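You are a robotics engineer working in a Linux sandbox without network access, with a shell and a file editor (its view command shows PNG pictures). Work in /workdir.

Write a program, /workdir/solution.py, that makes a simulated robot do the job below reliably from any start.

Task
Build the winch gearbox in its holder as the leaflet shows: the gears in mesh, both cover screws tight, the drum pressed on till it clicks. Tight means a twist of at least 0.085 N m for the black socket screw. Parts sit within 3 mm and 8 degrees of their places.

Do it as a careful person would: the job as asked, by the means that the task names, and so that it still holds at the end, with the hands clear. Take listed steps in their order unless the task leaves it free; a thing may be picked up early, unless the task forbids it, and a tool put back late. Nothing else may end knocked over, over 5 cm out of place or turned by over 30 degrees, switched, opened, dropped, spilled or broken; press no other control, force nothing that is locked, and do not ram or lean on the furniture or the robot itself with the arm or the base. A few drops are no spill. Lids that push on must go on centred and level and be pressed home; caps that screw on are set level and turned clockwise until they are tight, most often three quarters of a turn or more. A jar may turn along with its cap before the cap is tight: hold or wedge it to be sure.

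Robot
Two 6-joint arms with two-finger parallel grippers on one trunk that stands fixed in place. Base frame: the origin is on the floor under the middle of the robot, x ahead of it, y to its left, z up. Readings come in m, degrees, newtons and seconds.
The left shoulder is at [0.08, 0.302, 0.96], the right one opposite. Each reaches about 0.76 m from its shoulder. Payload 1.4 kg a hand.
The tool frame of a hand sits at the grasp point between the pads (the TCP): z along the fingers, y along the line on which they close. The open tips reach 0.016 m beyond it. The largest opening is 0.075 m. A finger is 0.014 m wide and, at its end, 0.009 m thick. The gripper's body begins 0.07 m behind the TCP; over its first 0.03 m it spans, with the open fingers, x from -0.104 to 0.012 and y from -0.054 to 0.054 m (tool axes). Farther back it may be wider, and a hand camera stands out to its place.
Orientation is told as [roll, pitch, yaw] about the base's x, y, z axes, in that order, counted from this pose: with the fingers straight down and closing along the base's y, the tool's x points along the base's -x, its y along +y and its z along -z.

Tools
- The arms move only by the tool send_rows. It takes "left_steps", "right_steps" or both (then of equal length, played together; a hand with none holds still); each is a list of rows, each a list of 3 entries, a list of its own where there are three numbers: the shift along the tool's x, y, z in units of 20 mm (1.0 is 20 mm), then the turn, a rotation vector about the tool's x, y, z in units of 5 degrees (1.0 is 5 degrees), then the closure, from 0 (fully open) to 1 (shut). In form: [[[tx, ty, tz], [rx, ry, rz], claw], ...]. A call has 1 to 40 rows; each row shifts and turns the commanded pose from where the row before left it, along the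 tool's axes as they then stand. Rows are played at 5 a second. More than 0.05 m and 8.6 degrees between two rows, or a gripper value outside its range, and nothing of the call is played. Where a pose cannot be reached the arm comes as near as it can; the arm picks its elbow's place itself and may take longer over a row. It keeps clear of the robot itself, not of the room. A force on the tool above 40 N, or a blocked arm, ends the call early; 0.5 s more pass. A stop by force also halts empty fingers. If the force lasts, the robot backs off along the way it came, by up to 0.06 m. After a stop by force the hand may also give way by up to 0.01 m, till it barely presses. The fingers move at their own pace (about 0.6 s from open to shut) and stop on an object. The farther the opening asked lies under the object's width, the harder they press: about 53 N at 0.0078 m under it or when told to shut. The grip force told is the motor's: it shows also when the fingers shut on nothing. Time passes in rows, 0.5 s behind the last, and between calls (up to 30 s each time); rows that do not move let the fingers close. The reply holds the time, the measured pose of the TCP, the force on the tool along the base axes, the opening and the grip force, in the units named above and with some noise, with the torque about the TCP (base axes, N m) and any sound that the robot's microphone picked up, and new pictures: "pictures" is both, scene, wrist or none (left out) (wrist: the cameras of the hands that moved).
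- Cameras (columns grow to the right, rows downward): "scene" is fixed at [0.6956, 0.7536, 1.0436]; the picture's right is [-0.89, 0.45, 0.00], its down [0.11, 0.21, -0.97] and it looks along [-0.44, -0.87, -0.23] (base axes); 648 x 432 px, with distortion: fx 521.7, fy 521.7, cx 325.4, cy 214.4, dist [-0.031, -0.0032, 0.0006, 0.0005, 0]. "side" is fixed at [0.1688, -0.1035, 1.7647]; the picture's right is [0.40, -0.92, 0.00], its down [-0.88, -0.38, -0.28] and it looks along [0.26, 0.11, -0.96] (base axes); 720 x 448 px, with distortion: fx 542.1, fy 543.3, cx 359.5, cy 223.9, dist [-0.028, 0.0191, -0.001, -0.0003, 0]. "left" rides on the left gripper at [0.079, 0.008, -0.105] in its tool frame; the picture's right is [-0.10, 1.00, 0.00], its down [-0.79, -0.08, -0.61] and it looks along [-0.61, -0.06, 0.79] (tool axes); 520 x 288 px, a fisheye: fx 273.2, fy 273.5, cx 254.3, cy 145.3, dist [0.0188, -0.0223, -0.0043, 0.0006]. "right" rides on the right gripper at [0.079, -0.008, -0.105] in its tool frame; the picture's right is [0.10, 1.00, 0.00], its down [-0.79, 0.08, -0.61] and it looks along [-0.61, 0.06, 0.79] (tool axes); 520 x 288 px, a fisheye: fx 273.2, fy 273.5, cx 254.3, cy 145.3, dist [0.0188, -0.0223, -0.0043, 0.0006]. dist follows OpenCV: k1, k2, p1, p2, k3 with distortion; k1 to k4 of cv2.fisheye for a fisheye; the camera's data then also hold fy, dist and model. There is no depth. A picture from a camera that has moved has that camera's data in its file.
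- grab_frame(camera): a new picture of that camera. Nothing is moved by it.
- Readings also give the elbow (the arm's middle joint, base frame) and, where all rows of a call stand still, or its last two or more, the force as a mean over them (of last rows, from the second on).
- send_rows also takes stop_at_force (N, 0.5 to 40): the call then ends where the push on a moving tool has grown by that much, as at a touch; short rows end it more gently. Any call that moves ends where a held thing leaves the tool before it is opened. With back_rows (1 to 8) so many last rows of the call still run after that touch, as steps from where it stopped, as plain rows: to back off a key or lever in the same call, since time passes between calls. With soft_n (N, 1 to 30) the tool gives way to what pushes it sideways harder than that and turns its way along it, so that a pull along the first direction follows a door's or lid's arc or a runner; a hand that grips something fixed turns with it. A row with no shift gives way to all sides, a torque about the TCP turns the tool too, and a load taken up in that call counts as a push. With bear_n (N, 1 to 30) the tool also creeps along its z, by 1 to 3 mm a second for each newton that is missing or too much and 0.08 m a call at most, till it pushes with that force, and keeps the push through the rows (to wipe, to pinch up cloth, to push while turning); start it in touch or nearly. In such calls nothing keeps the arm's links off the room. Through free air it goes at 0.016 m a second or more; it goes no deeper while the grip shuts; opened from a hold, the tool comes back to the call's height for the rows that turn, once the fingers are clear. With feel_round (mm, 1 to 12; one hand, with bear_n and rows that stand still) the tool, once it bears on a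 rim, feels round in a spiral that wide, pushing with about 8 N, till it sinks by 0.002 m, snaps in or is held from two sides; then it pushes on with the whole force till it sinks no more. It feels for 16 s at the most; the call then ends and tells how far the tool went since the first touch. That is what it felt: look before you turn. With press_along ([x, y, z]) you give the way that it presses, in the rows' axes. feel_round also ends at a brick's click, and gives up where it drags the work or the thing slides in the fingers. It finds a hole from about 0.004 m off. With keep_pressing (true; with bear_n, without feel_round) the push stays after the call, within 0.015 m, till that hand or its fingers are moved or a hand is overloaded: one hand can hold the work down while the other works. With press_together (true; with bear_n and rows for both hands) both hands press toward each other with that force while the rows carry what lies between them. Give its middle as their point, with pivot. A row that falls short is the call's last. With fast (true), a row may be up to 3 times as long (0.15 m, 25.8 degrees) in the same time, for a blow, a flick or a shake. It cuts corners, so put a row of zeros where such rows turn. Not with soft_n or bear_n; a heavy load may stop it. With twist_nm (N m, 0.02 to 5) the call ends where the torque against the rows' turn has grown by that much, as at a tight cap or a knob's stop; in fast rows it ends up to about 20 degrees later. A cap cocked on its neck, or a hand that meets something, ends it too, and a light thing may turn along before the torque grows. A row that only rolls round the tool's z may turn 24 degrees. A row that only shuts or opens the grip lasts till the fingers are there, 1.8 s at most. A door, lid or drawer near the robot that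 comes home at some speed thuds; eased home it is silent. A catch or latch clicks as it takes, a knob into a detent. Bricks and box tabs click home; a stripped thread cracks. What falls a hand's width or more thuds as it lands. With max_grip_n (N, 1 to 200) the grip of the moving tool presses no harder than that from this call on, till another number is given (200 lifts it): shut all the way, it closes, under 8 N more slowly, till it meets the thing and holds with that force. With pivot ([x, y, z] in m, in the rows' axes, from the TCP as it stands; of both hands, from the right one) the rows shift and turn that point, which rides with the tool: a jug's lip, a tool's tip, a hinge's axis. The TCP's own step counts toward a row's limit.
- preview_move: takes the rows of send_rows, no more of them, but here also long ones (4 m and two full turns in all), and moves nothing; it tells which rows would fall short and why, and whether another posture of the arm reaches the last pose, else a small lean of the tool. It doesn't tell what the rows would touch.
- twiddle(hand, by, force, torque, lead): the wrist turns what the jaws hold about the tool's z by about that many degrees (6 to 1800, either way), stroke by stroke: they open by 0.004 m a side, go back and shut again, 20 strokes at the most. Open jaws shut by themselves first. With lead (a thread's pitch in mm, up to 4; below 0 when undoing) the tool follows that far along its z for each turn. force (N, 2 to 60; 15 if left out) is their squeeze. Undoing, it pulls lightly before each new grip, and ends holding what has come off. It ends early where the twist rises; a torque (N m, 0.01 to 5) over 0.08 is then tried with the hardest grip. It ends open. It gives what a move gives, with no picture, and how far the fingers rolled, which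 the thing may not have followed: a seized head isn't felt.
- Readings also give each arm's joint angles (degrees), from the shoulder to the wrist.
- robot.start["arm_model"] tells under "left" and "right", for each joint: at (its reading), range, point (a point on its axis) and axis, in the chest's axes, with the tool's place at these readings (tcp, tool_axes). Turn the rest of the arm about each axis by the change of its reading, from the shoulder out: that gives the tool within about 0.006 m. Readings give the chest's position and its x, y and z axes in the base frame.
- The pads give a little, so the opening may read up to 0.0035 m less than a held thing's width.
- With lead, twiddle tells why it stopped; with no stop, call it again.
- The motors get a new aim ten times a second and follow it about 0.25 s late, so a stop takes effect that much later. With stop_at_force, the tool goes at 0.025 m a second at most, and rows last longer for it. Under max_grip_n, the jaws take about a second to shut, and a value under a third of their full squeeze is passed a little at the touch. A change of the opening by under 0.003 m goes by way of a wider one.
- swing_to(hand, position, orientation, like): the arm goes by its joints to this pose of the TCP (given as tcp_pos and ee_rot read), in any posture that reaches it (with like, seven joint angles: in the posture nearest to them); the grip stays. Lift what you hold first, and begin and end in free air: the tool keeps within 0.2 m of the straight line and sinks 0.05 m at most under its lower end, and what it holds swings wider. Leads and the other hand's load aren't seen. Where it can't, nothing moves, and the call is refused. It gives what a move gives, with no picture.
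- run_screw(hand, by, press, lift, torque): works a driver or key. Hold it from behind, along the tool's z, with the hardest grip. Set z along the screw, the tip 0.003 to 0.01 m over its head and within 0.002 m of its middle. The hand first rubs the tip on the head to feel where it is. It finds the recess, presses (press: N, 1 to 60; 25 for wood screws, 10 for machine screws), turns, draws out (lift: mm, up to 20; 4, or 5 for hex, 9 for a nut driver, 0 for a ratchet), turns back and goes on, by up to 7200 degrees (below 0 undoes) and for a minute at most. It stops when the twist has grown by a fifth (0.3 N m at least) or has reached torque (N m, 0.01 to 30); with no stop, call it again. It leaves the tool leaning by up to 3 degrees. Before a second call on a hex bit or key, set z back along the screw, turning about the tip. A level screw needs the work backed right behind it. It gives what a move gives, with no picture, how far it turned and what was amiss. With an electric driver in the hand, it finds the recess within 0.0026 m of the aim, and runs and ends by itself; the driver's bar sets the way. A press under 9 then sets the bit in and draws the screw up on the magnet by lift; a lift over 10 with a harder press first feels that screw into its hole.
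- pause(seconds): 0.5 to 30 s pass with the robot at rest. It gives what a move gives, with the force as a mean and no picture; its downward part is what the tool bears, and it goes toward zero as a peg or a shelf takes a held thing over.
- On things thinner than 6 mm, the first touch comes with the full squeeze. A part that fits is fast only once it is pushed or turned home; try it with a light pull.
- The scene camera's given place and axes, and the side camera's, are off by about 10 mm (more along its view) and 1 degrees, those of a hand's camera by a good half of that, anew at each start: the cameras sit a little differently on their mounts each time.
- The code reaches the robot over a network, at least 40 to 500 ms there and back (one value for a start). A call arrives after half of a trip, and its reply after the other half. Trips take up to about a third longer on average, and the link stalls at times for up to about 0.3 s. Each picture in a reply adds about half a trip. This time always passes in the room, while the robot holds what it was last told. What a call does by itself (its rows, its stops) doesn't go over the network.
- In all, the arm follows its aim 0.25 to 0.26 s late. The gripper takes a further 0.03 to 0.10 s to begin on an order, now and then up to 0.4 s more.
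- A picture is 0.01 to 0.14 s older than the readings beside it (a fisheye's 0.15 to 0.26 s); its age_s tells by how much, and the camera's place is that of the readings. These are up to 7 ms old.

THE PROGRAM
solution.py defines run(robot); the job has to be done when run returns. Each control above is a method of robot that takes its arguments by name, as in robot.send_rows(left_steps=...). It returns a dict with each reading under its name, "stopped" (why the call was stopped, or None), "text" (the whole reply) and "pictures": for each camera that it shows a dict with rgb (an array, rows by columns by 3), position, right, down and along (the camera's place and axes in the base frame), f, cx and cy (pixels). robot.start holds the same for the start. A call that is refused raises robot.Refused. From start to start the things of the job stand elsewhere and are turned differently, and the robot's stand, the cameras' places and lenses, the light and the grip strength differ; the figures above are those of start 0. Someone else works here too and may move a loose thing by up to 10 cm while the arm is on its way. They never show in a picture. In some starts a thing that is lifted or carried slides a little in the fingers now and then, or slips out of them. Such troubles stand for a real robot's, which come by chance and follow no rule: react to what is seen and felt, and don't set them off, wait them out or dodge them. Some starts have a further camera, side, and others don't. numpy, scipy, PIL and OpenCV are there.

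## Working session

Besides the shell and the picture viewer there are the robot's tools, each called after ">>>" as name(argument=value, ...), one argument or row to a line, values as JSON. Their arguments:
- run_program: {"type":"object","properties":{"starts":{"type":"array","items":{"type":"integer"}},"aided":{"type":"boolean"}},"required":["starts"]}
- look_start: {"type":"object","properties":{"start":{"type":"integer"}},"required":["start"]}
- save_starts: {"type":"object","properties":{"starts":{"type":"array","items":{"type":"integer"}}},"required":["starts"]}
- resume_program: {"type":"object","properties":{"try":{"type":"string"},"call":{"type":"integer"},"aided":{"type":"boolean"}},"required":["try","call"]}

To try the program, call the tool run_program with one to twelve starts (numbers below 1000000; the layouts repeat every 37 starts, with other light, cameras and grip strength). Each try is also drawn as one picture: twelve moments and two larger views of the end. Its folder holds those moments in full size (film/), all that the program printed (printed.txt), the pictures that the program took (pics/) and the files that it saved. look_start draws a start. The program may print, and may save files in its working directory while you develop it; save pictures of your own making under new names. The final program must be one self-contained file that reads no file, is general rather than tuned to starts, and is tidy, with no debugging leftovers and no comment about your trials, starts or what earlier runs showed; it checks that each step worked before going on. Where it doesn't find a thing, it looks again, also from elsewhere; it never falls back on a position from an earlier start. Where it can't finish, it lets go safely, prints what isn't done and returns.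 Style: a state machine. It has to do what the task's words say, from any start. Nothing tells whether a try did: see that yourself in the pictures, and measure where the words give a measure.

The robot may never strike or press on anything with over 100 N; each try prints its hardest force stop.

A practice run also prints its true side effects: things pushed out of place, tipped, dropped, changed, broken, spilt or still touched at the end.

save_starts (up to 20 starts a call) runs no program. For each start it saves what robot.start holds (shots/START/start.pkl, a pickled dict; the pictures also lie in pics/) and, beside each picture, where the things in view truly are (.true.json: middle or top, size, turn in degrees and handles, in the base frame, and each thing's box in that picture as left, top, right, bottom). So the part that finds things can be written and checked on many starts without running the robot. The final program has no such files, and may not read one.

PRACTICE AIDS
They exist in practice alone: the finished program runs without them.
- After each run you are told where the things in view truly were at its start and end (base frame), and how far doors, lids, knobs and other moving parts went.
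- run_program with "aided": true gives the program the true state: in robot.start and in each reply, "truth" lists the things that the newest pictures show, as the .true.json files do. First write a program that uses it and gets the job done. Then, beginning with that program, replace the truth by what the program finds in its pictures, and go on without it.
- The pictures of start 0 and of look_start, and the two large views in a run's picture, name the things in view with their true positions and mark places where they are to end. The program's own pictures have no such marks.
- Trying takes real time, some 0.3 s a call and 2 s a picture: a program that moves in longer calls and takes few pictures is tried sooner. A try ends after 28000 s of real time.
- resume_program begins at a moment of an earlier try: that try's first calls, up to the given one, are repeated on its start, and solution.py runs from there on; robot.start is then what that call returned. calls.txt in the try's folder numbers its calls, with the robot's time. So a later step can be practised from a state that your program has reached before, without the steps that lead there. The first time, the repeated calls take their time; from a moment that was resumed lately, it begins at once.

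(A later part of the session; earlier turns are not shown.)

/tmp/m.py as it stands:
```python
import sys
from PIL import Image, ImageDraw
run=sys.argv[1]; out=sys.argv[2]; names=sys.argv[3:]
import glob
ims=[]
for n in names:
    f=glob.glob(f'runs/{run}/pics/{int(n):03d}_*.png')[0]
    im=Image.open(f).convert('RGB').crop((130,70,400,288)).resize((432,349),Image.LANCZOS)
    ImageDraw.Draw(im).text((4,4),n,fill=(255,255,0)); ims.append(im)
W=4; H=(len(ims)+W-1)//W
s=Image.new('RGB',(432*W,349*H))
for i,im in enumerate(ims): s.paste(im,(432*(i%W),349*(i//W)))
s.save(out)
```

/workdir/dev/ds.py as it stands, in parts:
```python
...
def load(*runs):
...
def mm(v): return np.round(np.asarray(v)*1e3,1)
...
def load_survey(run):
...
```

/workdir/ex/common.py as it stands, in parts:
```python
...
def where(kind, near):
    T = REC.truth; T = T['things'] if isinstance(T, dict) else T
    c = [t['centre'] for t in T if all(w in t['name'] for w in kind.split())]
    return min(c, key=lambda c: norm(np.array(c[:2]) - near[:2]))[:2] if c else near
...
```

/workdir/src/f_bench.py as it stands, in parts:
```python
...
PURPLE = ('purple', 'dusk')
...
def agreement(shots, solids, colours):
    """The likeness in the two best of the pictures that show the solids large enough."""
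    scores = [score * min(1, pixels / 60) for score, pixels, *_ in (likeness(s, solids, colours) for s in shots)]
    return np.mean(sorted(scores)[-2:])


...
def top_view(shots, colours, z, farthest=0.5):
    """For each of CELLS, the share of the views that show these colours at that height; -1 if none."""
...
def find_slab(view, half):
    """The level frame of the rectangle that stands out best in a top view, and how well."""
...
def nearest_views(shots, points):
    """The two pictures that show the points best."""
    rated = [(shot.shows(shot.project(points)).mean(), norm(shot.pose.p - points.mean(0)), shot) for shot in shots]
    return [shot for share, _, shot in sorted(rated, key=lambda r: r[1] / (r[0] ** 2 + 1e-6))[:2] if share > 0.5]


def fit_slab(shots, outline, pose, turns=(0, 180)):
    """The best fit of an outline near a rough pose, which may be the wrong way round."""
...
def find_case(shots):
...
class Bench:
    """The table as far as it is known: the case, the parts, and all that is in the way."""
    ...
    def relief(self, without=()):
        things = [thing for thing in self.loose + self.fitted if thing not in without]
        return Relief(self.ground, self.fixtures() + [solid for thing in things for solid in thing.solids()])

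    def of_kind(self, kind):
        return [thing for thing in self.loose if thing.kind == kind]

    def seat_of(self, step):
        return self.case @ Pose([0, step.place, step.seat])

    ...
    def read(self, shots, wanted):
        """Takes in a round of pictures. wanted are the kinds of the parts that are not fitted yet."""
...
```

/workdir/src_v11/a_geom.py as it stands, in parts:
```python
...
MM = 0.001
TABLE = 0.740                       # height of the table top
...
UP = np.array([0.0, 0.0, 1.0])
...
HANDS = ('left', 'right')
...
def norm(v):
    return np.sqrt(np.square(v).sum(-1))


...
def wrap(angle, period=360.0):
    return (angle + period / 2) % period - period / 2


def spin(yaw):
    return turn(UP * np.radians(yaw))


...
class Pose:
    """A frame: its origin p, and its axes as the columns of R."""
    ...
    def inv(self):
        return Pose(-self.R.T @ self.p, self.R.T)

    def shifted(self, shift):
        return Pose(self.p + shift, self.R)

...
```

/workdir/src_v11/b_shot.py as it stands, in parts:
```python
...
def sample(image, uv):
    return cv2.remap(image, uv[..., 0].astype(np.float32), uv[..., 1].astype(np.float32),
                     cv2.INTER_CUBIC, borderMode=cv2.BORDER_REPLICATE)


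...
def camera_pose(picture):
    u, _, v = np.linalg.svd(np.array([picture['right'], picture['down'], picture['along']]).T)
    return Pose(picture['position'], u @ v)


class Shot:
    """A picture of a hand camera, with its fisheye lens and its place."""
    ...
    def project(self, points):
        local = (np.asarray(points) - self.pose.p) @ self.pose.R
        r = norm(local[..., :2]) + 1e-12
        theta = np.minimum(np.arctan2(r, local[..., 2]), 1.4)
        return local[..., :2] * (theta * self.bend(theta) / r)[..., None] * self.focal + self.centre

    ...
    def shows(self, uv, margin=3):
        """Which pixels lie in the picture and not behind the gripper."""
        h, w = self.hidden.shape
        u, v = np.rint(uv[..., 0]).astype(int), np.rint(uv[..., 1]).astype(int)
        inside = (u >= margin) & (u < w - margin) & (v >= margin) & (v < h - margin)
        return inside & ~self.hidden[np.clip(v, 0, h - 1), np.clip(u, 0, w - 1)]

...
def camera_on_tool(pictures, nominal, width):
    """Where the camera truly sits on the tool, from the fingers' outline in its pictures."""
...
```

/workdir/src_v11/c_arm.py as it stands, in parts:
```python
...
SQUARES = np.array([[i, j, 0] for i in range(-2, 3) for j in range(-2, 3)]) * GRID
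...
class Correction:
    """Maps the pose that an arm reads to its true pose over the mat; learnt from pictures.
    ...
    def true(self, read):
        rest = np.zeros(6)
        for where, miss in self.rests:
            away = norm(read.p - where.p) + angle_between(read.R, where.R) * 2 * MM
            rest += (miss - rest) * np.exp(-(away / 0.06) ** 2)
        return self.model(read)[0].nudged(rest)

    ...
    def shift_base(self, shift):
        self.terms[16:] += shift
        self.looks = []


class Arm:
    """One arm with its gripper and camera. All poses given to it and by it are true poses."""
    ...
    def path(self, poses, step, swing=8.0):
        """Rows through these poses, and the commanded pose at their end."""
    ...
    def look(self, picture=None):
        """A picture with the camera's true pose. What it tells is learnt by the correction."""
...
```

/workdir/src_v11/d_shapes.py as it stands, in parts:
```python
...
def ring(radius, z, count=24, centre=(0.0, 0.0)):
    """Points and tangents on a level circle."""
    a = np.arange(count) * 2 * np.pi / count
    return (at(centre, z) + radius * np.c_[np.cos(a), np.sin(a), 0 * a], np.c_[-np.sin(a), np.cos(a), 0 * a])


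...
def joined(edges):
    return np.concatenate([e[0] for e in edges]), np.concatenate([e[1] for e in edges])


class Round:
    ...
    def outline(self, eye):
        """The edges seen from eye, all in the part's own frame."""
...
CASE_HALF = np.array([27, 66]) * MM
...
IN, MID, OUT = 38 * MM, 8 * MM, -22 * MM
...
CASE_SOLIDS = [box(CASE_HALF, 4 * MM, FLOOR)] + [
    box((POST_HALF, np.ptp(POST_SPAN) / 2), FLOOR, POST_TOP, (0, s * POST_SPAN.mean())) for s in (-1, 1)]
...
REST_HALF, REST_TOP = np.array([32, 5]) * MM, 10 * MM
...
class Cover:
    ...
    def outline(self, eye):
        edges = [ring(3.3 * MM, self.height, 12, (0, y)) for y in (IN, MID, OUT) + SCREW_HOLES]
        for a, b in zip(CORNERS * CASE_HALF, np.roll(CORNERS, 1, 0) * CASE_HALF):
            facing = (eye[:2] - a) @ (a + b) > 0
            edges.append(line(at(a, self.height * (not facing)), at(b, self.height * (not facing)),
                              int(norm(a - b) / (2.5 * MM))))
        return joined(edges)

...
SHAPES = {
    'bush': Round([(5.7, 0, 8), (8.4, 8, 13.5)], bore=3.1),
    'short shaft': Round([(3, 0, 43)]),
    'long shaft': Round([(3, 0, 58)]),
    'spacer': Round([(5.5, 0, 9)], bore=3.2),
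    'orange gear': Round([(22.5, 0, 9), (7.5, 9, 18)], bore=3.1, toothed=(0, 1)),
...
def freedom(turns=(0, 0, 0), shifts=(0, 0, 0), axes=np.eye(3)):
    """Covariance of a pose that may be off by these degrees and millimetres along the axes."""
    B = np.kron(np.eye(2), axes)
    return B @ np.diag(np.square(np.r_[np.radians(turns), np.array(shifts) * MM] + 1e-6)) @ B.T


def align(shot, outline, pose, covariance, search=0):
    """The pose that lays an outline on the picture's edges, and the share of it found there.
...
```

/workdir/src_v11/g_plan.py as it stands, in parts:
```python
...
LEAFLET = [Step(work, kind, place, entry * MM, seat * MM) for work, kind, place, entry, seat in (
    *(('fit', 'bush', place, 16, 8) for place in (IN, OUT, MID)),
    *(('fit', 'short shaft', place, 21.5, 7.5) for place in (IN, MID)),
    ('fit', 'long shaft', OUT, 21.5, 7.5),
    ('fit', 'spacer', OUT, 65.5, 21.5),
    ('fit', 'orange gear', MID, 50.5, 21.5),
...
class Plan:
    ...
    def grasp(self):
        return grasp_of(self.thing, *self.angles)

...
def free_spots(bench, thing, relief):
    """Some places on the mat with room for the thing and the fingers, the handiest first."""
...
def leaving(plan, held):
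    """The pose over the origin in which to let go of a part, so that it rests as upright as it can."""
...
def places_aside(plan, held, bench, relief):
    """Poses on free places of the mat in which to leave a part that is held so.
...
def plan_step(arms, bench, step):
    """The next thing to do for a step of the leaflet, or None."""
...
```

```bash
cd /workdir && cat dev/lib.py | head -30; cat > dev/t_end.py <<'E'
import sys,glob,os; sys.path.insert(0,'/workdir/dev')
from ds import *
C=SHAPES['cover']; HALF=Pose([0,0,0],spin(180))
def holes(eye): return joined([ring(3.3*MM,C.height,12,(0,y)) for y in (IN,MID,OUT)])
def A(s,p): return align(s,holes,p,freedom((0,0,.2),(.4,.4,0)))[1]
def B(s,p):
    pts=p@np.array([[[0,y+d,C.height/2] for d in (-7*MM,0,7*MM)] for y in (IN,MID,OUT)])
    uv=s.project(pts); c=sample(cv2.GaussianBlur(s.rgb,(0,0),.8),uv); ok=s.shows(uv).all(1)
    d=np.minimum(norm(c[:,0]-c[:,1]),norm(c[:,2]-c[:,1]))
    return np.where(ok,d,np.nan)
if sys.argv[1]=='sv':
  for f in sorted(glob.glob('v/sv_*.pkl'))[int(sys.argv[2])::2]:
    run=f[5:-4]; S,case,T=load_survey(run)
    pose,merit=find_slab(top_view(S,('glass',),TABLE+REST_TOP+4*MM),CASE_HALF); pose=pose.shifted(UP*REST_TOP)
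    if abs(wrap(pose.yaw-case.yaw))>90: pose=pose@HALF
    (p,a),(q,b)=(fit_slab(S,C.outline,pose,(y,)) for y in (0,180))
    o=f'{run:14s} yaw {wrap(p.yaw-case.yaw):4.0f} old {a:.2f} {b:.2f} d{a-b:5.2f} off {norm(p.p-q.p)*1e3:.1f}'
    for s in nearest_views(S,p@C.outline(UP)[0]):
        p1=align(s,C.outline,p,freedom((0,0,2),(3,3,0)))[0]
        o+=f' | {norm(s.pose.p-p.p)*1e3:.0f} A {A(s,p1):.2f} {A(s,p1@HALF):.2f} B {np.round(B(s,p1))} {np.round(B(s,p1@HALF))}'
    print(o,flush=True)
else:
  for f in sorted(glob.glob('v/ds_*.pkl'))[int(sys.argv[2])::2]:
    run=f[5:-4]
    try: S=load(run)
    except Exception as e: print(run,e); continue
    for s in [s for s in S if s.step and s.step.kind=='cover' and s.state in('approach','grip') and s.thing and not s.held][:3]:
        p=s.thing
        if abs(p.p[2]-TABLE-REST_TOP)>.002: continue
        p1,sh=align(s,C.outline,p,freedom((0,0,2),(2.5,2.5,0))); q1,sq=align(s,C.outline,p@HALF,freedom((0,0,2),(2.5,2.5,0)))
        print(f'{run:14s} {s.state:8s} yaw {wrap(p.yaw-s.case.yaw):4.0f} {norm(s.pose.p-p.p)*1e3:.0f} all {sh:.2f} {sq:.2f} A {A(s,p1):.2f} {A(s,p1@HALF):.2f} B {np.round(B(s,p1))} {np.round(B(s,p1@HALF))}',flush=True)
E
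(python3 dev/t_end.py sv 0 > /tmp/e0.txt 2>&1 & python3 dev/t_end.py sv 1 > /tmp/e1.txt 2>&1; wait); cat /tmp/e0.txt /tmp/e1.txt
```

```text
import glob,pickle,sys
_src=''.join(open(f).read() for f in sorted(glob.glob('/workdir/src/*.py')))
exec(compile(_src,'src','exec'))
np.set_printoptions(precision=4,suppress=True,linewidth=200)
def sv(f,im): cv2.imwrite(f,np.clip(im,0,255).astype(np.uint8)[...,::-1] if im.ndim==3 else im)
class Fake: pass
def replay(*fs):
    """shots of experiment logs"""
    arms=None; out=[]
    for f in fs:
        L=pickle.load(open(f,'rb'))
        if arms is None:
            r=Fake(); r.start=L[0][2]; arms={h:Arm(r,h) for h in HANDS}
            for h in HANDS:
                pics=[];w=.075
                for n,k,o in L:
                    w=o.get(h+'_gripper_width',w)
                    if h in o.get('pictures',{}) and w>.074: pics.append(o['pictures'][h])
                arms[h].mount=camera_on_tool(pics[:4],arms[h].nominal,.0751)
        for i,(n,k,o) in enumerate(L):
            for h in HANDS:
                if h+'_tcp_pos' in o: arms[h].reply=o
                if h in o.get('pictures',{}):
                    a=arms[h]; pr=a.correction.true(camera_pose(o['pictures'][h])@a.nominal.inv())
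                    s=a.look(o['pictures'][h]); s.hand=h; s.err=s.tool.minus(pr); s.name=f'{f[5:8]}:{i}'; out.append(s)
    return arms,out
def overlay(s,pts=(),zoom=2,box=None,gain=1.0):
    im=np.clip((s.rgb/255)**(0.75)*255*gain,0,255)
    if box is None: box=(0,0,520,288)
    x0,y0,x1,y1=[int(v) for v in box]
038_start15    yaw   -6 old 0.60 0.53 d 0.07 off 0.0 | 393 A 0.61 0.18 B [13.  7. 14.] [26.  3.  2.] | 250 A 0.64 0.09 B [67. 38. 33.] [32.  1.  0.]
038_start27    yaw    1 old 0.46 0.41 d 0.05 off 0.1 | 283 A 0.40 0.09 B [25.  6. 10.] [52.  2.  1.] | 299 A 0.34 0.08 B [32. 10.  7.] [16.  1.  1.]
038_start54    yaw  -29 old 0.64 0.58 d 0.06 off 0.1 | 250 A 0.54 0.07 B [92. 30. 35.] [33.  1.  3.] | 307 A 0.37 0.21 B [20. 11. 21.] [5. 2. 3.]
038_start65    yaw    8 old 0.65 0.62 d 0.03 off 0.1 | 319 A 0.20 0.20 B [7. 3. 9.] [3. 1. 2.] | 391 A 0.72 0.30 B [6. 5. 9.] [21.  2.  1.]
039_start22    yaw    5 old 0.35 0.38 d-0.03 off 2.3 | 260 A 0.24 0.22 B [64.  1.  5.] [12.  4.  2.] | 316 A 0.22 0.23 B [24.  9.  4.] [14.  1.  4.]
039_start33    yaw   20 old 0.59 0.56 d 0.03 off 0.1 | 255 A 0.57 0.29 B [59. 39. 44.] [68.  4.  2.] | 294 A 0.68 0.25 B [32. 34. 34.] [36.  2.  3.]
039_start38    yaw  -34 old 0.70 0.62 d 0.08 off 0.1 | 266 A 0.69 0.11 B [nan nan 28.] [30. nan nan] | 273 A 0.83 0.31 B [nan 53. 53.] [75.  5. nan]
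039_start65    yaw    8 old 0.67 0.61 d 0.06 off 0.1 | 319 A 0.31 0.09 B [7. 3. 7.] [4. 1. 3.] | 391 A 0.67 0.33 B [7. 6. 7.] [20.  2.  2.]
041_start12    yaw    3 old 0.50 0.44 d 0.06 off 0.0 | 262 A 0.54 0.22 B [49. 36. 36.] [62.  1.  4.] | 279 A 0.35 0.23 B [22. 21. 28.] [28.  1.  1.]
041_start19    yaw  -17 old 0.70 0.61 d 0.09 off 0.0 | 278 A 0.51 0.21 B [21. 28. 38.] [29.  0.  3.] | 299 A 0.41 0.22 B [34. 16. 25.] [3. 1. 2.]
041_start24    yaw  -26 old 0.70 0.57 d 0.13 off 0.0 | 326 A 0.81 0.17 B [19. 17. 20.] [43.  3.  1.] | 251 A 0.56 0.09 B [81. 35. 36.] [nan  1.  3.]
041_start29    yaw   -0 old 0.69 0.65 d 0.05 off 0.0 | 367 A 0.63 0.22 B [11.  6.  7.] [15.  2.  4.] | 267 A 0.29 0.17 B [77. nan 38.] [50. nan  3.]
042_start30    yaw  -29 old 0.65 0.57 d 0.08 off 0.0 | 362 A 0.80 0.24 B [17. 14. 13.] [39.  3.  3.] | 282 A 0.50 0.05 B [68. nan nan] [34. nan nan]
042_start32    yaw   -1 old 0.41 0.36 d 0.06 off 1.9 | 258 A 0.52 0.15 B [49. 19. 41.] [35.  4.  2.] | 323 A 0.80 0.25 B [31. 22. 15.] [53.  3.  2.]
043_start149   yaw  -34 old 0.59 0.52 d 0.07 off 0.0 | 385 A 0.71 0.10 B [13. 12. 14.] [39.  2.  2.] | 276 A 0.26 0.06 B [nan nan 27.] [33. nan nan]
043_start160   yaw    3 old 0.69 0.61 d 0.08 off 0.0 | 272 A 0.80 0.05 B [45. 38. 45.] [66.  1.  1.] | 292 A 0.74 0.28 B [33. 33. 54.] [33.  1.  2.]
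043_start168   yaw  -14 old 0.74 0.66 d 0.08 off 0.0 | 261 A 0.58 0.34 B [48. 21. 29.] [33.  2.  3.] | 295 A 0.72 0.27 B [56. 20. 32.] [6. 2. 2.]
043_start176   yaw    8 old 0.55 0.54 d 0.01 off 0.0 | 391 A 0.45 0.21 B [8. 6. 9.] [20.  2.  4.] | 246 A 0.39 0.21 B [53. 30. 26.] [nan  2.  3.]
043_start179   yaw  -19 old 0.38 0.36 d 0.02 off 0.0 | 277 A 0.51 0.21 B [31. 37. 38.] [34.  3.  1.] | 290 A 0.36 0.09 B [36. 13. 17.] [10.  1.  3.]
043_start183   yaw   -1 old 0.53 0.49 d 0.04 off 0.1 | 286 A 0.60 0.13 B [21. 18. 21.] [62.  2.  2.] | 263 A 0.44 0.15 B [46. 31. 30.] [62.  2.  2.]
038_start25    yaw   -9 old 0.35 0.31 d 0.04 off 2.2 | 274 A 0.44 0.24 B [26. 22. 15.] [63.  2.  3.] | 289 A 0.38 0.17 B [30. 23. 20.] [30.  1.  3.]
038_start38    yaw  -34 old 0.71 0.64 d 0.07 off 0.0 | 265 A 0.64 0.11 B [nan nan 29.] [33. nan nan] | 273 A 0.83 0.36 B [nan 50. 51.] [77.  1. nan]
038_start58    yaw  -20 old 0.78 0.70 d 0.08 off 0.0 | 248 A 0.76 0.26 B [47. 35. 44.] [48.  1.  2.] | 267 A 0.71 0.08 B [70. 26. 34.] [15.  3.  4.]
038_start72    yaw   -1 old 0.48 0.42 d 0.06 off 0.1 | 298 A 0.61 0.13 B [24. 20. 20.] [64.  1.  1.] | 275 A 0.47 0.18 B [41. 31. 29.] [53.  2.  2.]
039_start27    yaw    2 old 0.65 0.44 d 0.21 off 3.6 | 285 A 0.63 0.25 B [32. 33. 32.] [63.  1.  1.] | 300 A 0.67 0.31 B [30. 43. 43.] [28.  1.  1.]
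039_start34    yaw  -14 old 0.69 0.62 d 0.08 off 0.0 | 306 A 0.29 0.26 B [39. 12. 22.] [6. 2. 3.] | 405 A 0.74 0.24 B [10.  6.  6.] [21.  5.  1.]
039_start54    yaw  -29 old 0.70 0.58 d 0.12 off 0.0 | 250 A 0.58 0.14 B [85. 30. 33.] [27.  3.  3.] | 308 A 0.58 0.19 B [29. 14. 22.] [5. 2. 6.]
039_start72    yaw   -1 old 0.52 0.43 d 0.09 off 0.1 | 300 A 0.65 0.15 B [25. 20. 22.] [66.  0.  2.] | 276 A 0.63 0.16 B [38. 29. 30.] [52.  0.  2.]
041_start14    yaw    5 old 0.73 0.64 d 0.09 off 0.0 | 240 A 0.52 0.10 B [64. 30. 29.] [47.  1.  2.] | 350 A 0.58 0.16 B [ 9.  5. 17.] [39.  2.  1.]
041_start20    yaw  -14 old 0.64 0.58 d 0.07 off 0.1 | 267 A 0.46 0.22 B [44. 26. 29.] [31.  2.  3.] | 301 A 0.45 0.10 B [44. 20. 26.] [9. 2. 1.]
041_start26    yaw  -28 old 0.71 0.64 d 0.07 off 0.1 | 275 A 0.65 0.27 B [nan 43. 40.] [40.  1.  4.] | 282 A 0.56 0.16 B [38. 34. 31.] [66.  1.  5.]
041_start6     yaw  -29 old 0.61 0.53 d 0.07 off 0.0 | 401 A 0.78 0.17 B [11.  5. 11.] [54.  1.  3.] | 258 A 0.43 0.22 B [41. 35. 48.] [nan  0.  2.]
042_start31    yaw  -20 old 0.71 0.64 d 0.07 off 0.0 | 262 A 0.70 0.24 B [30. 34. 52.] [44.  1.  1.] | 273 A 0.75 0.05 B [49. 20. 25.] [13.  1.  3.]
042_start36    yaw   -0 old 0.51 0.50 d 0.01 off 0.1 | 351 A 0.53 0.23 B [14. 13.  9.] [13.  1.  3.] | 281 A 0.38 0.34 B [42. nan 55.] [65. nan nan]
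043_start154   yaw  -29 old 0.64 0.56 d 0.08 off 0.1 | 385 A 0.85 0.22 B [17.  9. 10.] [54.  0.  0.] | 248 A 0.53 0.30 B [42. 39. 43.] [nan  2.  1.]
043_start162   yaw    5 old 0.68 0.61 d 0.06 off 0.0 | 353 A 0.72 0.30 B [11. 10. 15.] [38.  3.  1.] | 243 A 0.55 0.14 B [63. 29. 29.] [38.  1.  2.]
043_start172   yaw  -26 old 0.50 0.45 d 0.05 off 0.3 | 348 A 0.29 0.08 B [12. 11. 12.] [37.  1.  1.] | 230 A 0.36 0.08 B [48. 30. 32.] [nan  1.  4.]
043_start178   yaw  -29 old 0.67 0.58 d 0.09 off 0.0 | 370 A 0.79 0.29 B [17. 15. 16.] [42.  2.  2.] | 280 A 0.47 0.15 B [nan nan nan] [43. nan nan]
043_start180   yaw   -3 old 0.57 0.56 d 0.02 off 0.0 | 278 A 0.50 0.25 B [18. 34. 46.] [41.  5.  1.] | 304 A 0.32 0.16 B [11.  8. 17.] [4. 2. 0.]
043_start184   yaw    2 old 0.61 0.57 d 0.04 off 0.0 | 268 A 0.29 0.27 B [41. nan 27.] [62.  2. nan] | 332 A 0.44 0.27 B [9. 9. 5.] [21.  2.  1.]
```

```bash
cd /workdir && (python3 dev/t_end.py ds 0 > /tmp/e0.txt 2>&1 & python3 dev/t_end.py ds 1 > /tmp/e1.txt 2>&1; wait); cat /tmp/e0.txt /tmp/e1.txt
```

```text
Traceback (most recent call last):
  File "/workdir/dev/t_end.py", line 27, in <module>
    for s in [s for s in S if s.step and s.step.kind=='cover' and s.state in('approach','grip') and s.thing and not s.held][:3]:
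                                                                  ^^^^^^^
AttributeError: 'Shot' object has no attribute 'state'
Traceback (most recent call last):
  File "/workdir/dev/t_end.py", line 27, in <module>
    for s in [s for s in S if s.step and s.step.kind=='cover' and s.state in('approach','grip') and s.thing and not s.held][:3]:
                                                                  ^^^^^^^
AttributeError: 'Shot' object has no attribute 'state'
```

```bash
cd /workdir && cat dev/replay.py; python3 - <<'E'
import pickle
D=pickle.load(open('v/ds_043_start172.pkl','rb')); print({k:(type(v).__name__, v if isinstance(v,(str,int)) else '') for k,v in D['shots'][60].items()})
E
ls runs/043_start172 runs/039_start22
```

```text
import sys,os,pickle,numpy as np
run=sys.argv[1]; d=f'/workdir/runs/{run}'
import glob; LOG=[]
for name in sorted(glob.glob(d+'/log*.pkl')):
    f=open(name,'rb')
    while True:
        try: LOG.append(pickle.load(f))
        except EOFError: break
os.makedirs('/tmp/rp_'+run,exist_ok=True); os.chdir('/tmp/rp_'+run)
G={'__name__':'sol'}; exec(compile(open(d+'/solution.py').read(),'sol','exec'),G)
class R:
    class Refused(Exception): pass
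    start=LOG[0][2]; i=0
    def __getattr__(s,n):
        def f(**k):
            if len(sys.argv)>2 and s.i>=int(sys.argv[2]): raise KeyboardInterrupt
            s.i+=1; assert LOG[s.i][0]==n,(s.i,n); return LOG[s.i][2]
        return f
G['previews']=lambda r:None
r=R(); out=[]; look=G['Arm'].look; P=lambda p: p and (p.p.copy(),p.R.copy())
def lk(self,picture=None):
    s=look(self,picture); J=G['JOB']; who=[sys._getframe(i).f_code.co_name for i in (1,2,3)]
    if picture is None:
        pl=J.plan; s.n=r.i
        out.append(dict(n=r.i,who=who,hand=self.hand,rgb=s.rgb.astype(np.uint8),focal=s.focal,centre=s.centre,dist=s.dist,pose=P(s.pose),tool=P(s.tool),hidden=np.packbits(s.hidden),located=s.located,width=self.width,
            truth=LOG[r.i][2].get('truth'),kind=J.thing and J.thing.kind,thing=J.thing and P(J.thing.pose),held=P(J.held),case=P(J.bench.case),step=pl and pl.step and tuple(pl.step),level=sys._getframe(1).f_locals.get('level')))
    return s
fa=G['Bench'].find_again; finds=[]
def fa2(self,shots,lost,seat=None):
    T=lambda ts:[(t.kind,P(t.pose)) for t in ts if t is not lost]
    finds.append(dict(n=r.i,ns=[getattr(s,"n",0) for s in shots],seat=P(seat),count=len(shots),kind=lost.kind,was=P(lost.pose),loose=T(self.loose),fitted=T(self.fitted),case=P(self.case),block=P(self.block),rest=P(self.rest),ground=self.ground,mat=self.mat,bare=self.bare))
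    return fa(self,shots,lost,seat)
G['Bench'].find_again=fa2
G['Arm'].look=lk; G['show']=lambda *a,**k:None
try: G['run'](r)
except KeyboardInterrupt: pass
pickle.dump(dict(shots=out,finds=finds,truth0=LOG[0][2].get('truth')),open(f'/workdir/v/ds_{run}.pkl','wb')); print(run,len(out),r.i,len(LOG))
{'n': ('int', 214), 'who': ('list', ''), 'hand': ('str', 'left'), 'rgb': ('ndarray', ''), 'focal': ('ndarray', ''), 'centre': ('ndarray', ''), 'dist': ('ndarray', ''), 'pose': ('tuple', ''), 'tool': ('tuple', ''), 'hidden': ('ndarray', ''), 'located': ('bool', True), 'width': ('float', ''), 'truth': ('list', ''), 'kind': ('str', 'spacer'), 'thing': ('tuple', ''), 'held': ('NoneType', ''), 'case': ('tuple', ''), 'step': ('tuple', ''), 'level': ('NoneType', '')}
runs/039_start22:
calls.txt
film
film.png
log.pkl
log.txt
log00175.pkl
log00413.pkl
my_0048_0.png
my_0050_1.png
my_0063_2.png
my_0066_3.png
my_0068_4.png
my_0079_5.png
my_0082_6.png
my_0084_7.png
my_0092_8.png
my_0094_9.png
my_0105_10.png
my_0120_11.png
my_0135_12.png
my_0152_13.png
my_0154_14.png
my_0156_15.png
my_0170_16.png
my_0173_17.png
my_0175_18.png
my_0196_19.png
my_0199_20.png
my_0210_21.png
my_0210_22.png
my_0212_23.png
my_0214_24.png
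my_0232_25.png
my_0235_26.png
my_0237_27.png
my_0264_28.png
my_0266_29.png
my_0286_30.png
my_0286_31.png
my_0288_32.png
my_0290_33.png
my_0310_34.png
my_0310_35.png
my_0333_36.png
my_0333_37.png
my_0335_38.png
my_0337_39.png
my_0357_40.png
my_0357_41.png
my_0359_42.png
my_0361_43.png
my_0371_44.png
my_0371_45.png
my_0373_46.png
my_0375_47.png
my_0395_48.png
my_0398_49.png
my_0409_50.png
my_0409_51.png
my_0411_52.png
my_0413_53.png
my_0425_54.png
my_0429_55.png
my_0429_56.png
my_0444_57.png
my_0447_58.png
my_0449_59.png
my_0460_60.png
my_0462_61.png
my_0499_62.png
my_0502_63.png
my_0504_64.png
my_0533_65.png
my_0535_66.png
my_0537_67.png
my_0553_68.png
pics
printed.txt
solution.py

runs/043_start172:
calls.txt
film
film.png
log.pkl
log.txt
log00180.pkl
log00404.pkl
my_0039_0.png
my_0041_1.png
my_0054_2.png
my_0064_3.png
my_0066_4.png
my_0081_5.png
my_0084_6.png
my_0086_7.png
my_0097_8.png
my_0113_9.png
my_0132_10.png
my_0149_11.png
my_0153_12.png
my_0153_13.png
my_0170_14.png
my_0170_15.png
my_0188_16.png
my_0188_17.png
my_0204_18.png
my_0204_19.png
my_0207_20.png
my_0209_21.png
my_0222_22.png
my_0222_23.png
my_0237_24.png
my_0237_25.png
my_0240_26.png
my_0242_27.png
my_0257_28.png
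my_0260_29.png
my_0262_30.png
my_0276_31.png
my_0280_32.png
my_0282_33.png
my_0303_34.png
my_0306_35.png
my_0308_36.png
my_0332_37.png
my_0335_38.png
my_0337_39.png
my_0352_40.png
my_0357_41.png
my_0357_42.png
my_0360_43.png
my_0362_44.png
my_0371_45.png
my_0373_46.png
my_0389_47.png
my_0404_48.png
my_0406_49.png
my_0417_50.png
my_0419_51.png
my_0421_52.png
my_0431_53.png
my_0433_54.png
my_0461_55.png
my_0463_56.png
my_0476_57.png
my_0478_58.png
my_0480_59.png
my_0507_60.png
my_0511_61.png
my_0513_62.png
my_0538_63.png
pics
printed.txt
solution.py
```

```bash
cd /workdir && cat > dev/pics.py <<'E'
# shots of a final-build run from its pics folder
import json,glob,os
from ds import *
from PIL import Image
def pic(f):
    d=json.load(open(f[:-4]+'.json')); d['rgb']=np.array(Image.open(f).convert('RGB')); return d
def run_shots(run,near=None,survey_calls=52):
    fs=sorted(glob.glob(f'/workdir/runs/{run}/pics/*_left.png')+glob.glob(f'/workdir/runs/{run}/pics/*_right.png'))
    arms={}; S=[]
    for h,ty in (('left',.008),('right',-.008)):
        a=Arm.__new__(Arm); a.hand=h; a.correction=Correction(h); a.reply={h+'_gripper_width':.075}; arms[h]=a
        a.nominal=NOM[h]
        P=[pic(f) for f in fs if h in f and 0<int(os.path.basename(f)[:3])<survey_calls]
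        for p in P: p['read']=camera_pose(p)@a.nominal.inv()
        a.mount=camera_on_tool(P[-7:],a.nominal,.075)
        for p in P: a.look(p)
        a.P=P
    case=find_case([arms['left'].look(p) for p in arms['left'].P])
    for a in arms.values():
        sh=[a.look(p) for p in a.P]
        a.correction.shift_base(max(SQUARES,key=lambda shift: agreement(sh,[case.shifted(-shift)@s for s in CASE_SOLIDS],PURPLE)))
        S+=[a.look(p) for p in a.P[-7:]]
    return arms,case,S,[f for f in fs if int(os.path.basename(f)[:3])>=survey_calls]
_f=open('/workdir/runs/043_start172/log.pkl','rb'); _s=pickle.load(_f)[2]
class _F: start=_s
NOM={h:Arm(_F,h).nominal for h in HANDS}
if __name__=='__main__':
  out=[]
  for run in sys.argv[1:]:
    arms,case,S,fs=run_shots(run)
    pose,merit=find_slab(top_view(S,('glass',),TABLE+REST_TOP+4*MM),CASE_HALF); pose=pose.shifted(UP*REST_TOP)
    if abs(wrap(pose.yaw-case.yaw))>90: pose=pose@Pose([0,0,0],spin(180))
    (p,a),(q,b)=(fit_slab(S,SHAPES['cover'].outline,pose,(y,)) for y in (0,180))
    print(run,f'case {case.yaw:.0f} yaw {p.yaw:.0f} {a:.2f} {b:.2f} off {norm(p.p-q.p)*1e3:.1f}',mm(p.p),flush=True)
    C=[]
    for f in fs:
        h='left' if 'left' in f else 'right'; a=arms[h]; d=json.load(open(f[:-4]+'.json')); read=camera_pose(d)@a.nominal.inv()
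        if norm((a.correction.true(read).p-p.p)[:2])<.03 and len(C)<2 and int(os.path.basename(f)[:3])>200:
            d=pic(f); d['read']=read; a.reply={h+'_gripper_width':.067}; s=a.look(d); s.name=os.path.basename(f); C.append(s)
    P=lambda p:(p.p.copy(),p.R.copy())
    pack=lambda s:dict(rgb=s.rgb.astype(np.uint8),focal=s.focal,centre=s.centre,dist=s.dist,pose=P(s.pose),tool=P(s.tool),hidden=np.packbits(s.hidden),located=s.located)
    pickle.dump(dict(case=P(case),cover=P(p),survey=[pack(s) for s in S],close=[pack(s) for s in C]),open(f'/workdir/v/cv_{run}.pkl','wb'))
E
(python3 dev/pics.py 044_start10{3,0,1,2,4,5} > /tmp/e0.txt 2>&1 & python3 dev/pics.py 044_start1{06,07,08,09,10,11} > /tmp/e1.txt 2>&1; wait); cat /tmp/e0.txt /tmp/e1.txt
```

```text
044_start103 case 0 yaw -0 0.64 0.64 off 0.0 [ 435.3 -155.1  750. ]
044_start100 case 0 yaw -28 0.56 0.48 off 0.1 [ 409.4 -183.7  750. ]
044_start101 case 0 yaw 2 0.55 0.38 off 3.2 [ 526.5 -222.4  750. ]
044_start102 case 0 yaw 8 0.65 0.59 off 0.1 [427.4 -53.2 750. ]
044_start104 case -0 yaw -29 0.56 0.50 off 0.0 [ 485.2 -157.2  750. ]
044_start105 case 0 yaw -20 0.60 0.57 off 0.0 [ 580.2 -126.5  750. ]
044_start106 case 0 yaw -3 0.56 0.48 off 0.1 [494.4   4.2 750. ]
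044_start107 case 0 yaw 20 0.63 0.56 off 0.0 [573.8 -88.9 750. ]
044_start108 case 0 yaw -14 0.62 0.57 off 0.1 [ 432.9 -140.4  750. ]
044_start109 case -0 yaw -0 0.55 0.48 off 0.1 [ 343.2 -143.6  750. ]
044_start110 case 0 yaw 2 0.56 0.57 off 0.0 [ 463.6 -184.9  750. ]
044_start111 case 0 yaw -21 0.64 0.53 off 0.2 [ 500.1 -124.8  750. ]
```

```bash
cd /workdir && cat > dev/t_end2.py <<'E'
import sys,glob,os; sys.path.insert(0,'/workdir/dev')
from ds import *
C=SHAPES['cover']; HALF=Pose([0,0,0],spin(180))
def holes(eye): return joined([ring(3.3*MM,C.height,12,(0,y)) for y in (IN,MID,OUT)])
def A(s,p): return align(s,holes,p,freedom((0,0,.2),(.4,.4,0)))[1]
def A2(s,p): return align(s,holes,p,freedom((0,0,.5),(1,1.5,0)),2)[1]
def un(d):
    s=Shot.__new__(Shot); s.__dict__=dict(d); s.rgb=d['rgb'].astype(np.float32); s.hidden=np.unpackbits(d['hidden']).reshape(288,520)>0; s.mat_colour=np.array([62.,104,92]); s.pose,s.tool=Pose(*d['pose']),Pose(*d['tool']); return s
def rep(s,p):
    p1,sh=align(s,C.outline,p,freedom((0,0,2),(2.5,2.5,0))); q1,sq=align(s,C.outline,p@HALF,freedom((0,0,2),(2.5,2.5,0)))
    return f' | {norm(s.pose.p-p.p)*1e3:.0f} all {sh:.2f} {sq:.2f} A {A(s,p1):.2f} {A(s,q1):.2f} A2 {A2(s,p1):.2f} {A2(s,q1):.2f}'
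if sys.argv[1]=='cv':
  for f in sorted(glob.glob('v/cv_*.pkl')):
    D=pickle.load(open(f,'rb')); S=[un(d) for d in D['survey']]; K=[un(d) for d in D['close']]; p=Pose(*D['cover'])
    print(f[5:-4],''.join(rep(s,p) for s in nearest_views(S,p@C.outline(UP)[0])),' ||',''.join(rep(s,p) for s in K),flush=True)
else:
  for f in sorted(glob.glob('v/ds_*.pkl')):
    run=f[5:-4]
    try: S=load(run)
    except Exception as e: print(run,e); continue
    K=[s for s in S if s.kind=='cover' and s.who[0] in('approach','grip') and s.thing and not s.held and abs(s.thing.p[2]-TABLE-REST_TOP)<.002][:2]
    if K: print(f'{run:14s} yaw {wrap(K[0].thing.yaw-K[0].case.yaw):4.0f}',''.join(rep(s,s.thing) for s in K),flush=True)
E
(python3 dev/t_end2.py cv > /tmp/e0.txt 2>&1 & python3 dev/t_end2.py ds > /tmp/e1.txt 2>&1; wait); cat /tmp/e0.txt /tmp/e1.txt
```

```text
044_start100  | 257 all 0.51 0.46 A 0.58 0.13 A2 0.58 0.32 | 267 all 0.63 0.57 A 0.52 0.18 A2 0.63 0.18  ||  | 165 all 0.52 0.48 A 0.56 0.19 A2 0.57 0.35 | 158 all 0.64 0.54 A 0.64 0.09 A2 0.69 0.29
044_start101  | 285 all 0.50 0.45 A 0.37 0.11 A2 0.35 0.28 | 301 all 0.69 0.65 A 0.41 0.22 A2 0.32 0.31  ||  | 171 all 0.57 0.51 A 0.41 0.16 A2 0.41 0.20 | 163 all 0.64 0.55 A 0.58 0.17 A2 0.61 0.22
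044_start102  | 384 all 0.78 0.71 A 0.74 0.26 A2 0.72 0.30 | 247 all 0.55 0.48 A 0.41 0.33 A2 0.38 0.24  ||  | 176 all 0.48 0.42 A 0.35 0.19 A2 0.31 0.32 | 167 all 0.55 0.47 A 0.39 0.16 A2 0.41 0.20
044_start103  | 373 all 0.66 0.68 A 0.37 0.25 A2 0.43 0.41 | 289 all 0.64 0.62 A 0.46 0.25 A2 0.48 0.24  ||  | 181 all 0.65 0.60 A 0.57 0.17 A2 0.54 0.33 | 173 all 0.69 0.62 A 0.59 0.16 A2 0.61 0.27
044_start104  | 375 all 0.58 0.47 A 0.71 0.13 A2 0.66 0.15 | 287 all 0.55 0.53 A 0.32 0.11 A2 0.52 0.16  ||  | 167 all 0.52 0.49 A 0.47 0.24 A2 0.42 0.24 | 162 all 0.52 0.50 A 0.33 0.12 A2 0.31 0.28
044_start105  | 261 all 0.65 0.58 A 0.66 0.18 A2 0.61 0.25 | 283 all 0.76 0.69 A 0.51 0.07 A2 0.62 0.33  ||  | 159 all 0.60 0.56 A 0.56 0.35 A2 0.41 0.35 | 153 all 0.62 0.62 A 0.48 0.37 A2 0.43 0.33
044_start106  | 272 all 0.49 0.49 A 0.38 0.18 A2 0.33 0.29 | 339 all 0.61 0.50 A 0.77 0.22 A2 0.78 0.43  ||  | 169 all 0.50 0.49 A 0.38 0.39 A2 0.41 0.43 | 162 all 0.48 0.47 A 0.31 0.24 A2 0.33 0.26
044_start107  | 247 all 0.59 0.52 A 0.63 0.23 A2 0.65 0.28 | 288 all 0.67 0.61 A 0.61 0.21 A2 0.62 0.32  ||  | 168 all 0.61 0.61 A 0.00 0.00 A2 0.00 0.00 | 127 all 0.76 0.65 A 0.78 0.30 A2 0.74 0.38
044_start108  | 299 all 0.66 0.63 A 0.57 0.36 A2 0.63 0.39 | 414 all 0.64 0.56 A 0.62 0.10 A2 0.63 0.18  ||  | 160 all 0.71 0.57 A 0.65 0.09 A2 0.65 0.27 | 153 all 0.59 0.49 A 0.54 0.08 A2 0.56 0.40
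044_start109  | 300 all 0.57 0.52 A 0.47 0.17 A2 0.58 0.21 | 277 all 0.55 0.50 A 0.39 0.18 A2 0.39 0.30  ||  | 179 all 0.46 0.38 A 0.35 0.24 A2 0.53 0.30 | 172 all 0.58 0.59 A 0.67 0.27 A2 0.59 0.32
044_start110  | 274 all 0.49 0.49 A 0.37 0.11 A2 0.39 0.20 | 341 all 0.62 0.56 A 0.41 0.21 A2 0.41 0.35  ||  | 175 all 0.49 0.41 A 0.60 0.19 A2 0.60 0.36 | 156 all 0.63 0.58 A 0.55 0.20 A2 0.62 0.27
044_start111  | 264 all 0.71 0.61 A 0.49 0.14 A2 0.55 0.26 | 272 all 0.57 0.49 A 0.72 0.10 A2 0.72 0.27  ||  | 168 all 0.56 0.50 A 0.56 0.07 A2 0.53 0.26 | 161 all 0.58 0.52 A 0.41 0.04 A2 0.40 0.27
028_start29    yaw   -0  | 152 all 0.62 0.56 A 0.51 0.14 A2 0.52 0.24 | 138 all 0.70 0.61 A 0.64 0.14 A2 0.67 0.24
030_start29    yaw   -0  | 153 all 0.65 0.53 A 0.67 0.16 A2 0.67 0.21 | 144 all 0.67 0.59 A 0.57 0.19 A2 0.55 0.32
031_start2     yaw    7  | 145 all 0.66 0.54 A 0.80 0.07 A2 0.77 0.29 | 136 all 0.75 0.58 A 0.77 0.10 A2 0.75 0.32
032_start1     yaw  -34  | 164 all 0.59 0.49 A 0.66 0.20 A2 0.70 0.21 | 157 all 0.59 0.53 A 0.59 0.23 A2 0.52 0.31
033_start42    yaw   -2  | 159 all 0.31 0.32 A 0.26 0.24 A2 0.25 0.36 | 153 all 0.27 0.26 A 0.19 0.12 A2 0.24 0.30
033_start46    yaw   15  | 154 all 0.49 0.41 A 0.51 0.19 A2 0.41 0.29 | 147 all 0.50 0.44 A 0.42 0.17 A2 0.43 0.24
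033_start50    yaw  -16  | 155 all 0.65 0.54 A 0.66 0.15 A2 0.49 0.26 | 147 all 0.67 0.59 A 0.62 0.25 A2 0.56 0.21
034_start83    yaw   15  | 165 all 0.67 0.60 A 0.73 0.20 A2 0.62 0.38 | 156 all 0.61 0.53 A 0.53 0.19 A2 0.52 0.38
035_start76    yaw    7  | 174 all 0.60 0.49 A 0.58 0.10 A2 0.57 0.23 | 166 all 0.58 0.50 A 0.45 0.27 A2 0.46 0.37
035_start77    yaw  -19  | 159 all 0.72 0.64 A 0.49 0.19 A2 0.64 0.31 | 155 all 0.69 0.64 A 0.47 0.24 A2 0.45 0.27
035_start81    yaw  -15  | 168 all 0.67 0.58 A 0.71 0.24 A2 0.68 0.40 | 160 all 0.66 0.60 A 0.60 0.10 A2 0.69 0.37
035_start84    yaw   -2  | 171 all 0.64 0.58 A 0.51 0.24 A2 0.68 0.29 | 163 all 0.58 0.55 A 0.61 0.26 A2 0.55 0.33
036_start16    yaw   37  | 133 all 0.62 0.57 A 0.38 0.08 A2 0.44 0.22 | 132 all 0.71 0.63 A 0.66 0.11 A2 0.67 0.19
036_start23    yaw    6  | 162 all 0.44 0.43 A 0.24 0.16 A2 0.29 0.31 | 158 all 0.41 0.39 A 0.21 0.28 A2 0.29 0.21
036_start27    yaw    0  | 171 all 0.29 0.28 A 0.22 0.19 A2 0.43 0.18 | 154 all 0.26 0.25 A 0.38 0.05 A2 0.49 0.16
036_start8     yaw  -15  | 154 all 0.72 0.65 A 0.58 0.08 A2 0.55 0.25 | 147 all 0.68 0.62 A 0.41 0.10 A2 0.58 0.29
038_start25    yaw   -8  | 146 all 0.29 0.25 A 0.24 0.19 A2 0.52 0.31 | 142 all 0.69 0.62 A 0.58 0.13 A2 0.58 0.18
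038_start27    yaw    1  | 171 all 0.27 0.26 A 0.20 0.14 A2 0.40 0.22 | 163 all 0.69 0.62 A 0.47 0.07 A2 0.47 0.38
038_start38    yaw  -34  | 153 all 0.28 0.28 A 0.31 0.23 A2 0.40 0.25 | 147 all 0.28 0.28 A 0.45 0.21 A2 0.39 0.29
038_start58    yaw  -20  | 167 all 0.68 0.59 A 0.71 0.22 A2 0.62 0.31 | 159 all 0.63 0.57 A 0.48 0.34 A2 0.55 0.34
039_start38    yaw  -34  | 156 all 0.65 0.60 A 0.65 0.22 A2 0.68 0.31 | 149 all 0.67 0.59 A 0.67 0.26 A2 0.67 0.38
041_start29    yaw   -0  | 161 all 0.54 0.51 A 0.67 0.18 A2 0.64 0.35 | 153 all 0.65 0.57 A 0.60 0.10 A2 0.68 0.21
```

```bash
cd /workdir && cat src/e_relief.py; cat > /tmp/t1.py <<'E'
import sys; sys.path.insert(0,'/workdir/dev')
from pics import *
arms,case,S,fs=run_shots('044_start103')
B=Bench(); B.case=case; B.read(S,[s.kind for s in LEAFLET if s.work=='fit'])
for a in arms.values(): a.barred=[]
for st in LEAFLET[:10]:
    t=B.of_kind(st.kind)[0]; B.loose.remove(t); t.pose=B.seat_of(st); B.fitted.append(t)
c=B.of_kind('cover')[0]; print(c.pose.yaw,c.pose.p)
if abs(c.pose.yaw)<90: c.pose=c.pose@Pose([0,0,0],spin(180))
A=list(arms.values())
plan=plan_step(A,B,LEAFLET[10]); print(plan.arm.hand,plan.angles,plan.step,plan.grasp().yaw,(plan.goal@plan.held().inv()).yaw)
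held=plan.held(); B.loose.remove(c); c.pose=plan.goal.shifted(UP*.025); rel=B.relief()
print(mm(free_spots(B,c,rel))); l=leaving(plan,held); print(l.p,l.R)
print([ (mm(g.p),g.yaw) for g in places_aside(plan,held,B,rel)])
E
python3 /tmp/t1.py
```

```text
# --------------------------------------------------------------------------
# Room for the gripper
# --------------------------------------------------------------------------

# What each finger touches with: boxes of (lower end, upper end, front, thickness), tool frame.
FINGER_BOXES = np.array([[15.8, 4.3, -6.5, 9.3], [4.3, -11.2, -33, 10.3], [-11.2, -13.4, -33, 16],
                         [-13.4, -33, -54, 18.3], [-33, -47, -83, 24], [-47, -70, -104, 27]]) * MM
HEEL = np.array([7.5, 0, 15.8]) * MM        # the fingertips' corner toward the camera
TOE = np.array([-6.5, 0, 15.8]) * MM        # and the one away from it
BODY_BOXES = np.array([[[-104, -54, -100], [12, 54, -70]], [[-80, -36, -200], [-8, 36, -100]],
                       [[0, -14, -135], [80, 14, -112]], [[68, -24, -142], [95, 24, -100]],
                       [[95, -24, -142], [110, 24, -112]]]) * MM


def box_skin(low, high, step):
    """Points on the faces of a box."""
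    counts = np.ceil((np.array(high) - low) / step).astype(int) + 1
    index = np.indices(counts).reshape(3, -1).T
    index = index[((index == 0) | (index == counts - 1)).any(1)]
    return low + index * (np.array(high) - low) / (counts - 1)


@functools.lru_cache(maxsize=None)
def gripper_skin(width):
    """Points on the gripper at this opening."""
    half = width / 2
    finger = [box_skin([front, half, top], [HEEL[0], half + thick, end], 4 * MM if end > -0.02 else 7 * MM)
              for end, top, front, thick in FINGER_BOXES]
    finger = np.concatenate(finger)
    return np.concatenate([finger, finger * [1, -1, 1]] + [box_skin(*b, 9 * MM) for b in BODY_BOXES])


@functools.lru_cache(maxsize=None)
def headroom(width):
    """The room that each point of gripper_skin is to keep under it."""
    return np.interp(-gripper_skin(width)[:, 2], np.array([-5, -4, 30, 70]) * MM, np.array([0, 1.5, 3, 8]) * MM)


def tips_at(point, R):
    """The tool's pose with the fingertips' lowest corner level with point, and their pads over it."""
    tilt = Pose(point, R).tilt
    corner, ahead = (HEEL, 1) if tilt > -1 else (TOE, -1)
    offset = ahead * np.interp(abs(tilt), (0, 20, 45), (6.5, 4, 0.5)) * MM
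    return Pose(point + cross(UP, R[:, 1]) * offset - R @ corner, R)


class Relief:
    """The height of everything on the table, in cells of a millimetre."""
    CORNER, SIZE = np.array([0.0, -0.55]), (900, 1150)
    MARGINS = (1, 2, 3, 5, 8, 12)

    def __init__(self, ground, solids):
        """ground is a coarser map of heights in millimetres; solids are sets of points."""
        heights = cv2.resize(ground, self.SIZE[::-1], interpolation=cv2.INTER_NEAREST)
        layer = np.zeros_like(heights)
        for points in sorted(solids, key=lambda points: points[:, 2].max()):
            cells = np.rint((points[:, :2] - self.CORNER)[:, ::-1] / MM * 8).astype(np.int32)
            cv2.fillConvexPoly(layer, cv2.convexHull(cells), round((points[:, 2].max() - TABLE) / MM), shift=3)
        self.layers = {m: cv2.dilate(np.maximum(heights, layer), disc(m)) for m in self.MARGINS}
        self.caution = 1.0          # the share of the gripper's headroom that is kept

    def daring(self):
        relief = copy.copy(self)
        relief.caution = 0.15
        return relief

    def under(self, points, margin):
        cells = np.rint((points[..., :2] - self.CORNER) / MM).astype(int)
        rows, columns = (np.clip(cells[..., k], 0, self.SIZE[k] - 1) for k in (0, 1))
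        return TABLE + self.layers[margin][rows, columns] * MM

    def room(self, pose, *widths):
        """Millimetres that the gripper has to its sides at this pose, at each opening; 0 if none."""
        points = pose @ np.concatenate([gripper_skin(w) for w in widths])
        points[:, 2] -= self.caution * np.concatenate([headroom(w) for w in widths])
        room = 0
        for margin in self.MARGINS:
            if (points[:, 2] < self.under(points, margin)).any():
                break
            room = margin
        return room

    def lift(self, points):
        """How far the points have to rise to pass over everything."""
        return (self.under(points, self.MARGINS[-1]) - points[..., 2]).max()

    def seen(self, eye, points):
        """To which of the points the eye has a clear line."""
        way = np.arange(6, 135, 3)[:, None, None] * MM
        lines = points + unit(eye - points) * way
        return (lines[..., 2] > self.under(lines, 1) - MM).all(0)


-0.2527543296512411 [ 0.4353 -0.1551  0.75  ]
right (90, 0, 0, False) Step(work='fit', kind='cover', place=0, entry=0.0655, seat=0.042) -90.25275432965121 90.01488459011273
[[ 441.  123.  740.]
 [ 433.  155.  740.]
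 [ 433.  187.  740.]
 [ 409.  115.  740.]
 [ 425.  -37.  740.]
 [ 433.   91.  740.]
 [ 473.  107.  740.]
 [ 457.  211.  740.]
 [ 337. -157.  740.]
 [ 401.  203.  740.]
 [ 361. -133.  740.]
 [ 465.  147.  740.]
 [ 465.  179.  740.]
 [ 457.  -37.  740.]]
[0. 0. 0.] [[1. 0. 0.]
 [0. 1. 0.]
 [0. 0. 1.]]
[]
```

```bash
cd /workdir && python3 /tmp/m.py 044_start103 v/c103.png 345 348 351 353 356 359 427 429 872 875 879 882; awk '$1>296 && $1<330' runs/044_start103/calls.txt | tr '\n' ';'; tail -12 runs/044_start103/calls.txt
```

```text
297 617.0 s send_rows;298 617.8 s send_rows;299 619.8 s send_rows;300 622.8 s send_rows;301 623.6 s send_rows;302 625.7 s send_rows;303 628.5 s send_rows;304 629.3 s send_rows;305 631.4 s send_rows;306 633.9 s send_rows;307 634.7 s send_rows;308 637.4 s send_rows;309 638.2 s send_rows;310 640.5 s send_rows;311 643.1 s send_rows;312 644.0 s send_rows;313 646.2 s send_rows;314 648.8 s send_rows;315 649.7 s send_rows;316 652.2 s send_rows;317 653.0 s send_rows;318 654.8 s send_rows;319 657.8 s send_rows;320 658.6 s send_rows;321 661.2 s send_rows;322 663.9 s send_rows;323 664.7 s send_rows;324 667.1 s send_rows;325 670.0 s send_rows;326 670.8 s send_rows;327 672.9 s send_rows;328 675.6 s send_rows;329 676.4 s send_rows;813 1598.5 s send_rows
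814 1599.4 s send_rows
815 1601.5 s send_rows
816 1604.5 s send_rows
817 1605.3 s send_rows
818 1607.5 s send_rows
819 1610.5 s send_rows
820 1611.3 s send_rows
821 1613.2 s send_rows
822 1615.0 s send_rows
823 1616.3 s send_rows
824 1622.0 s send_rows
```

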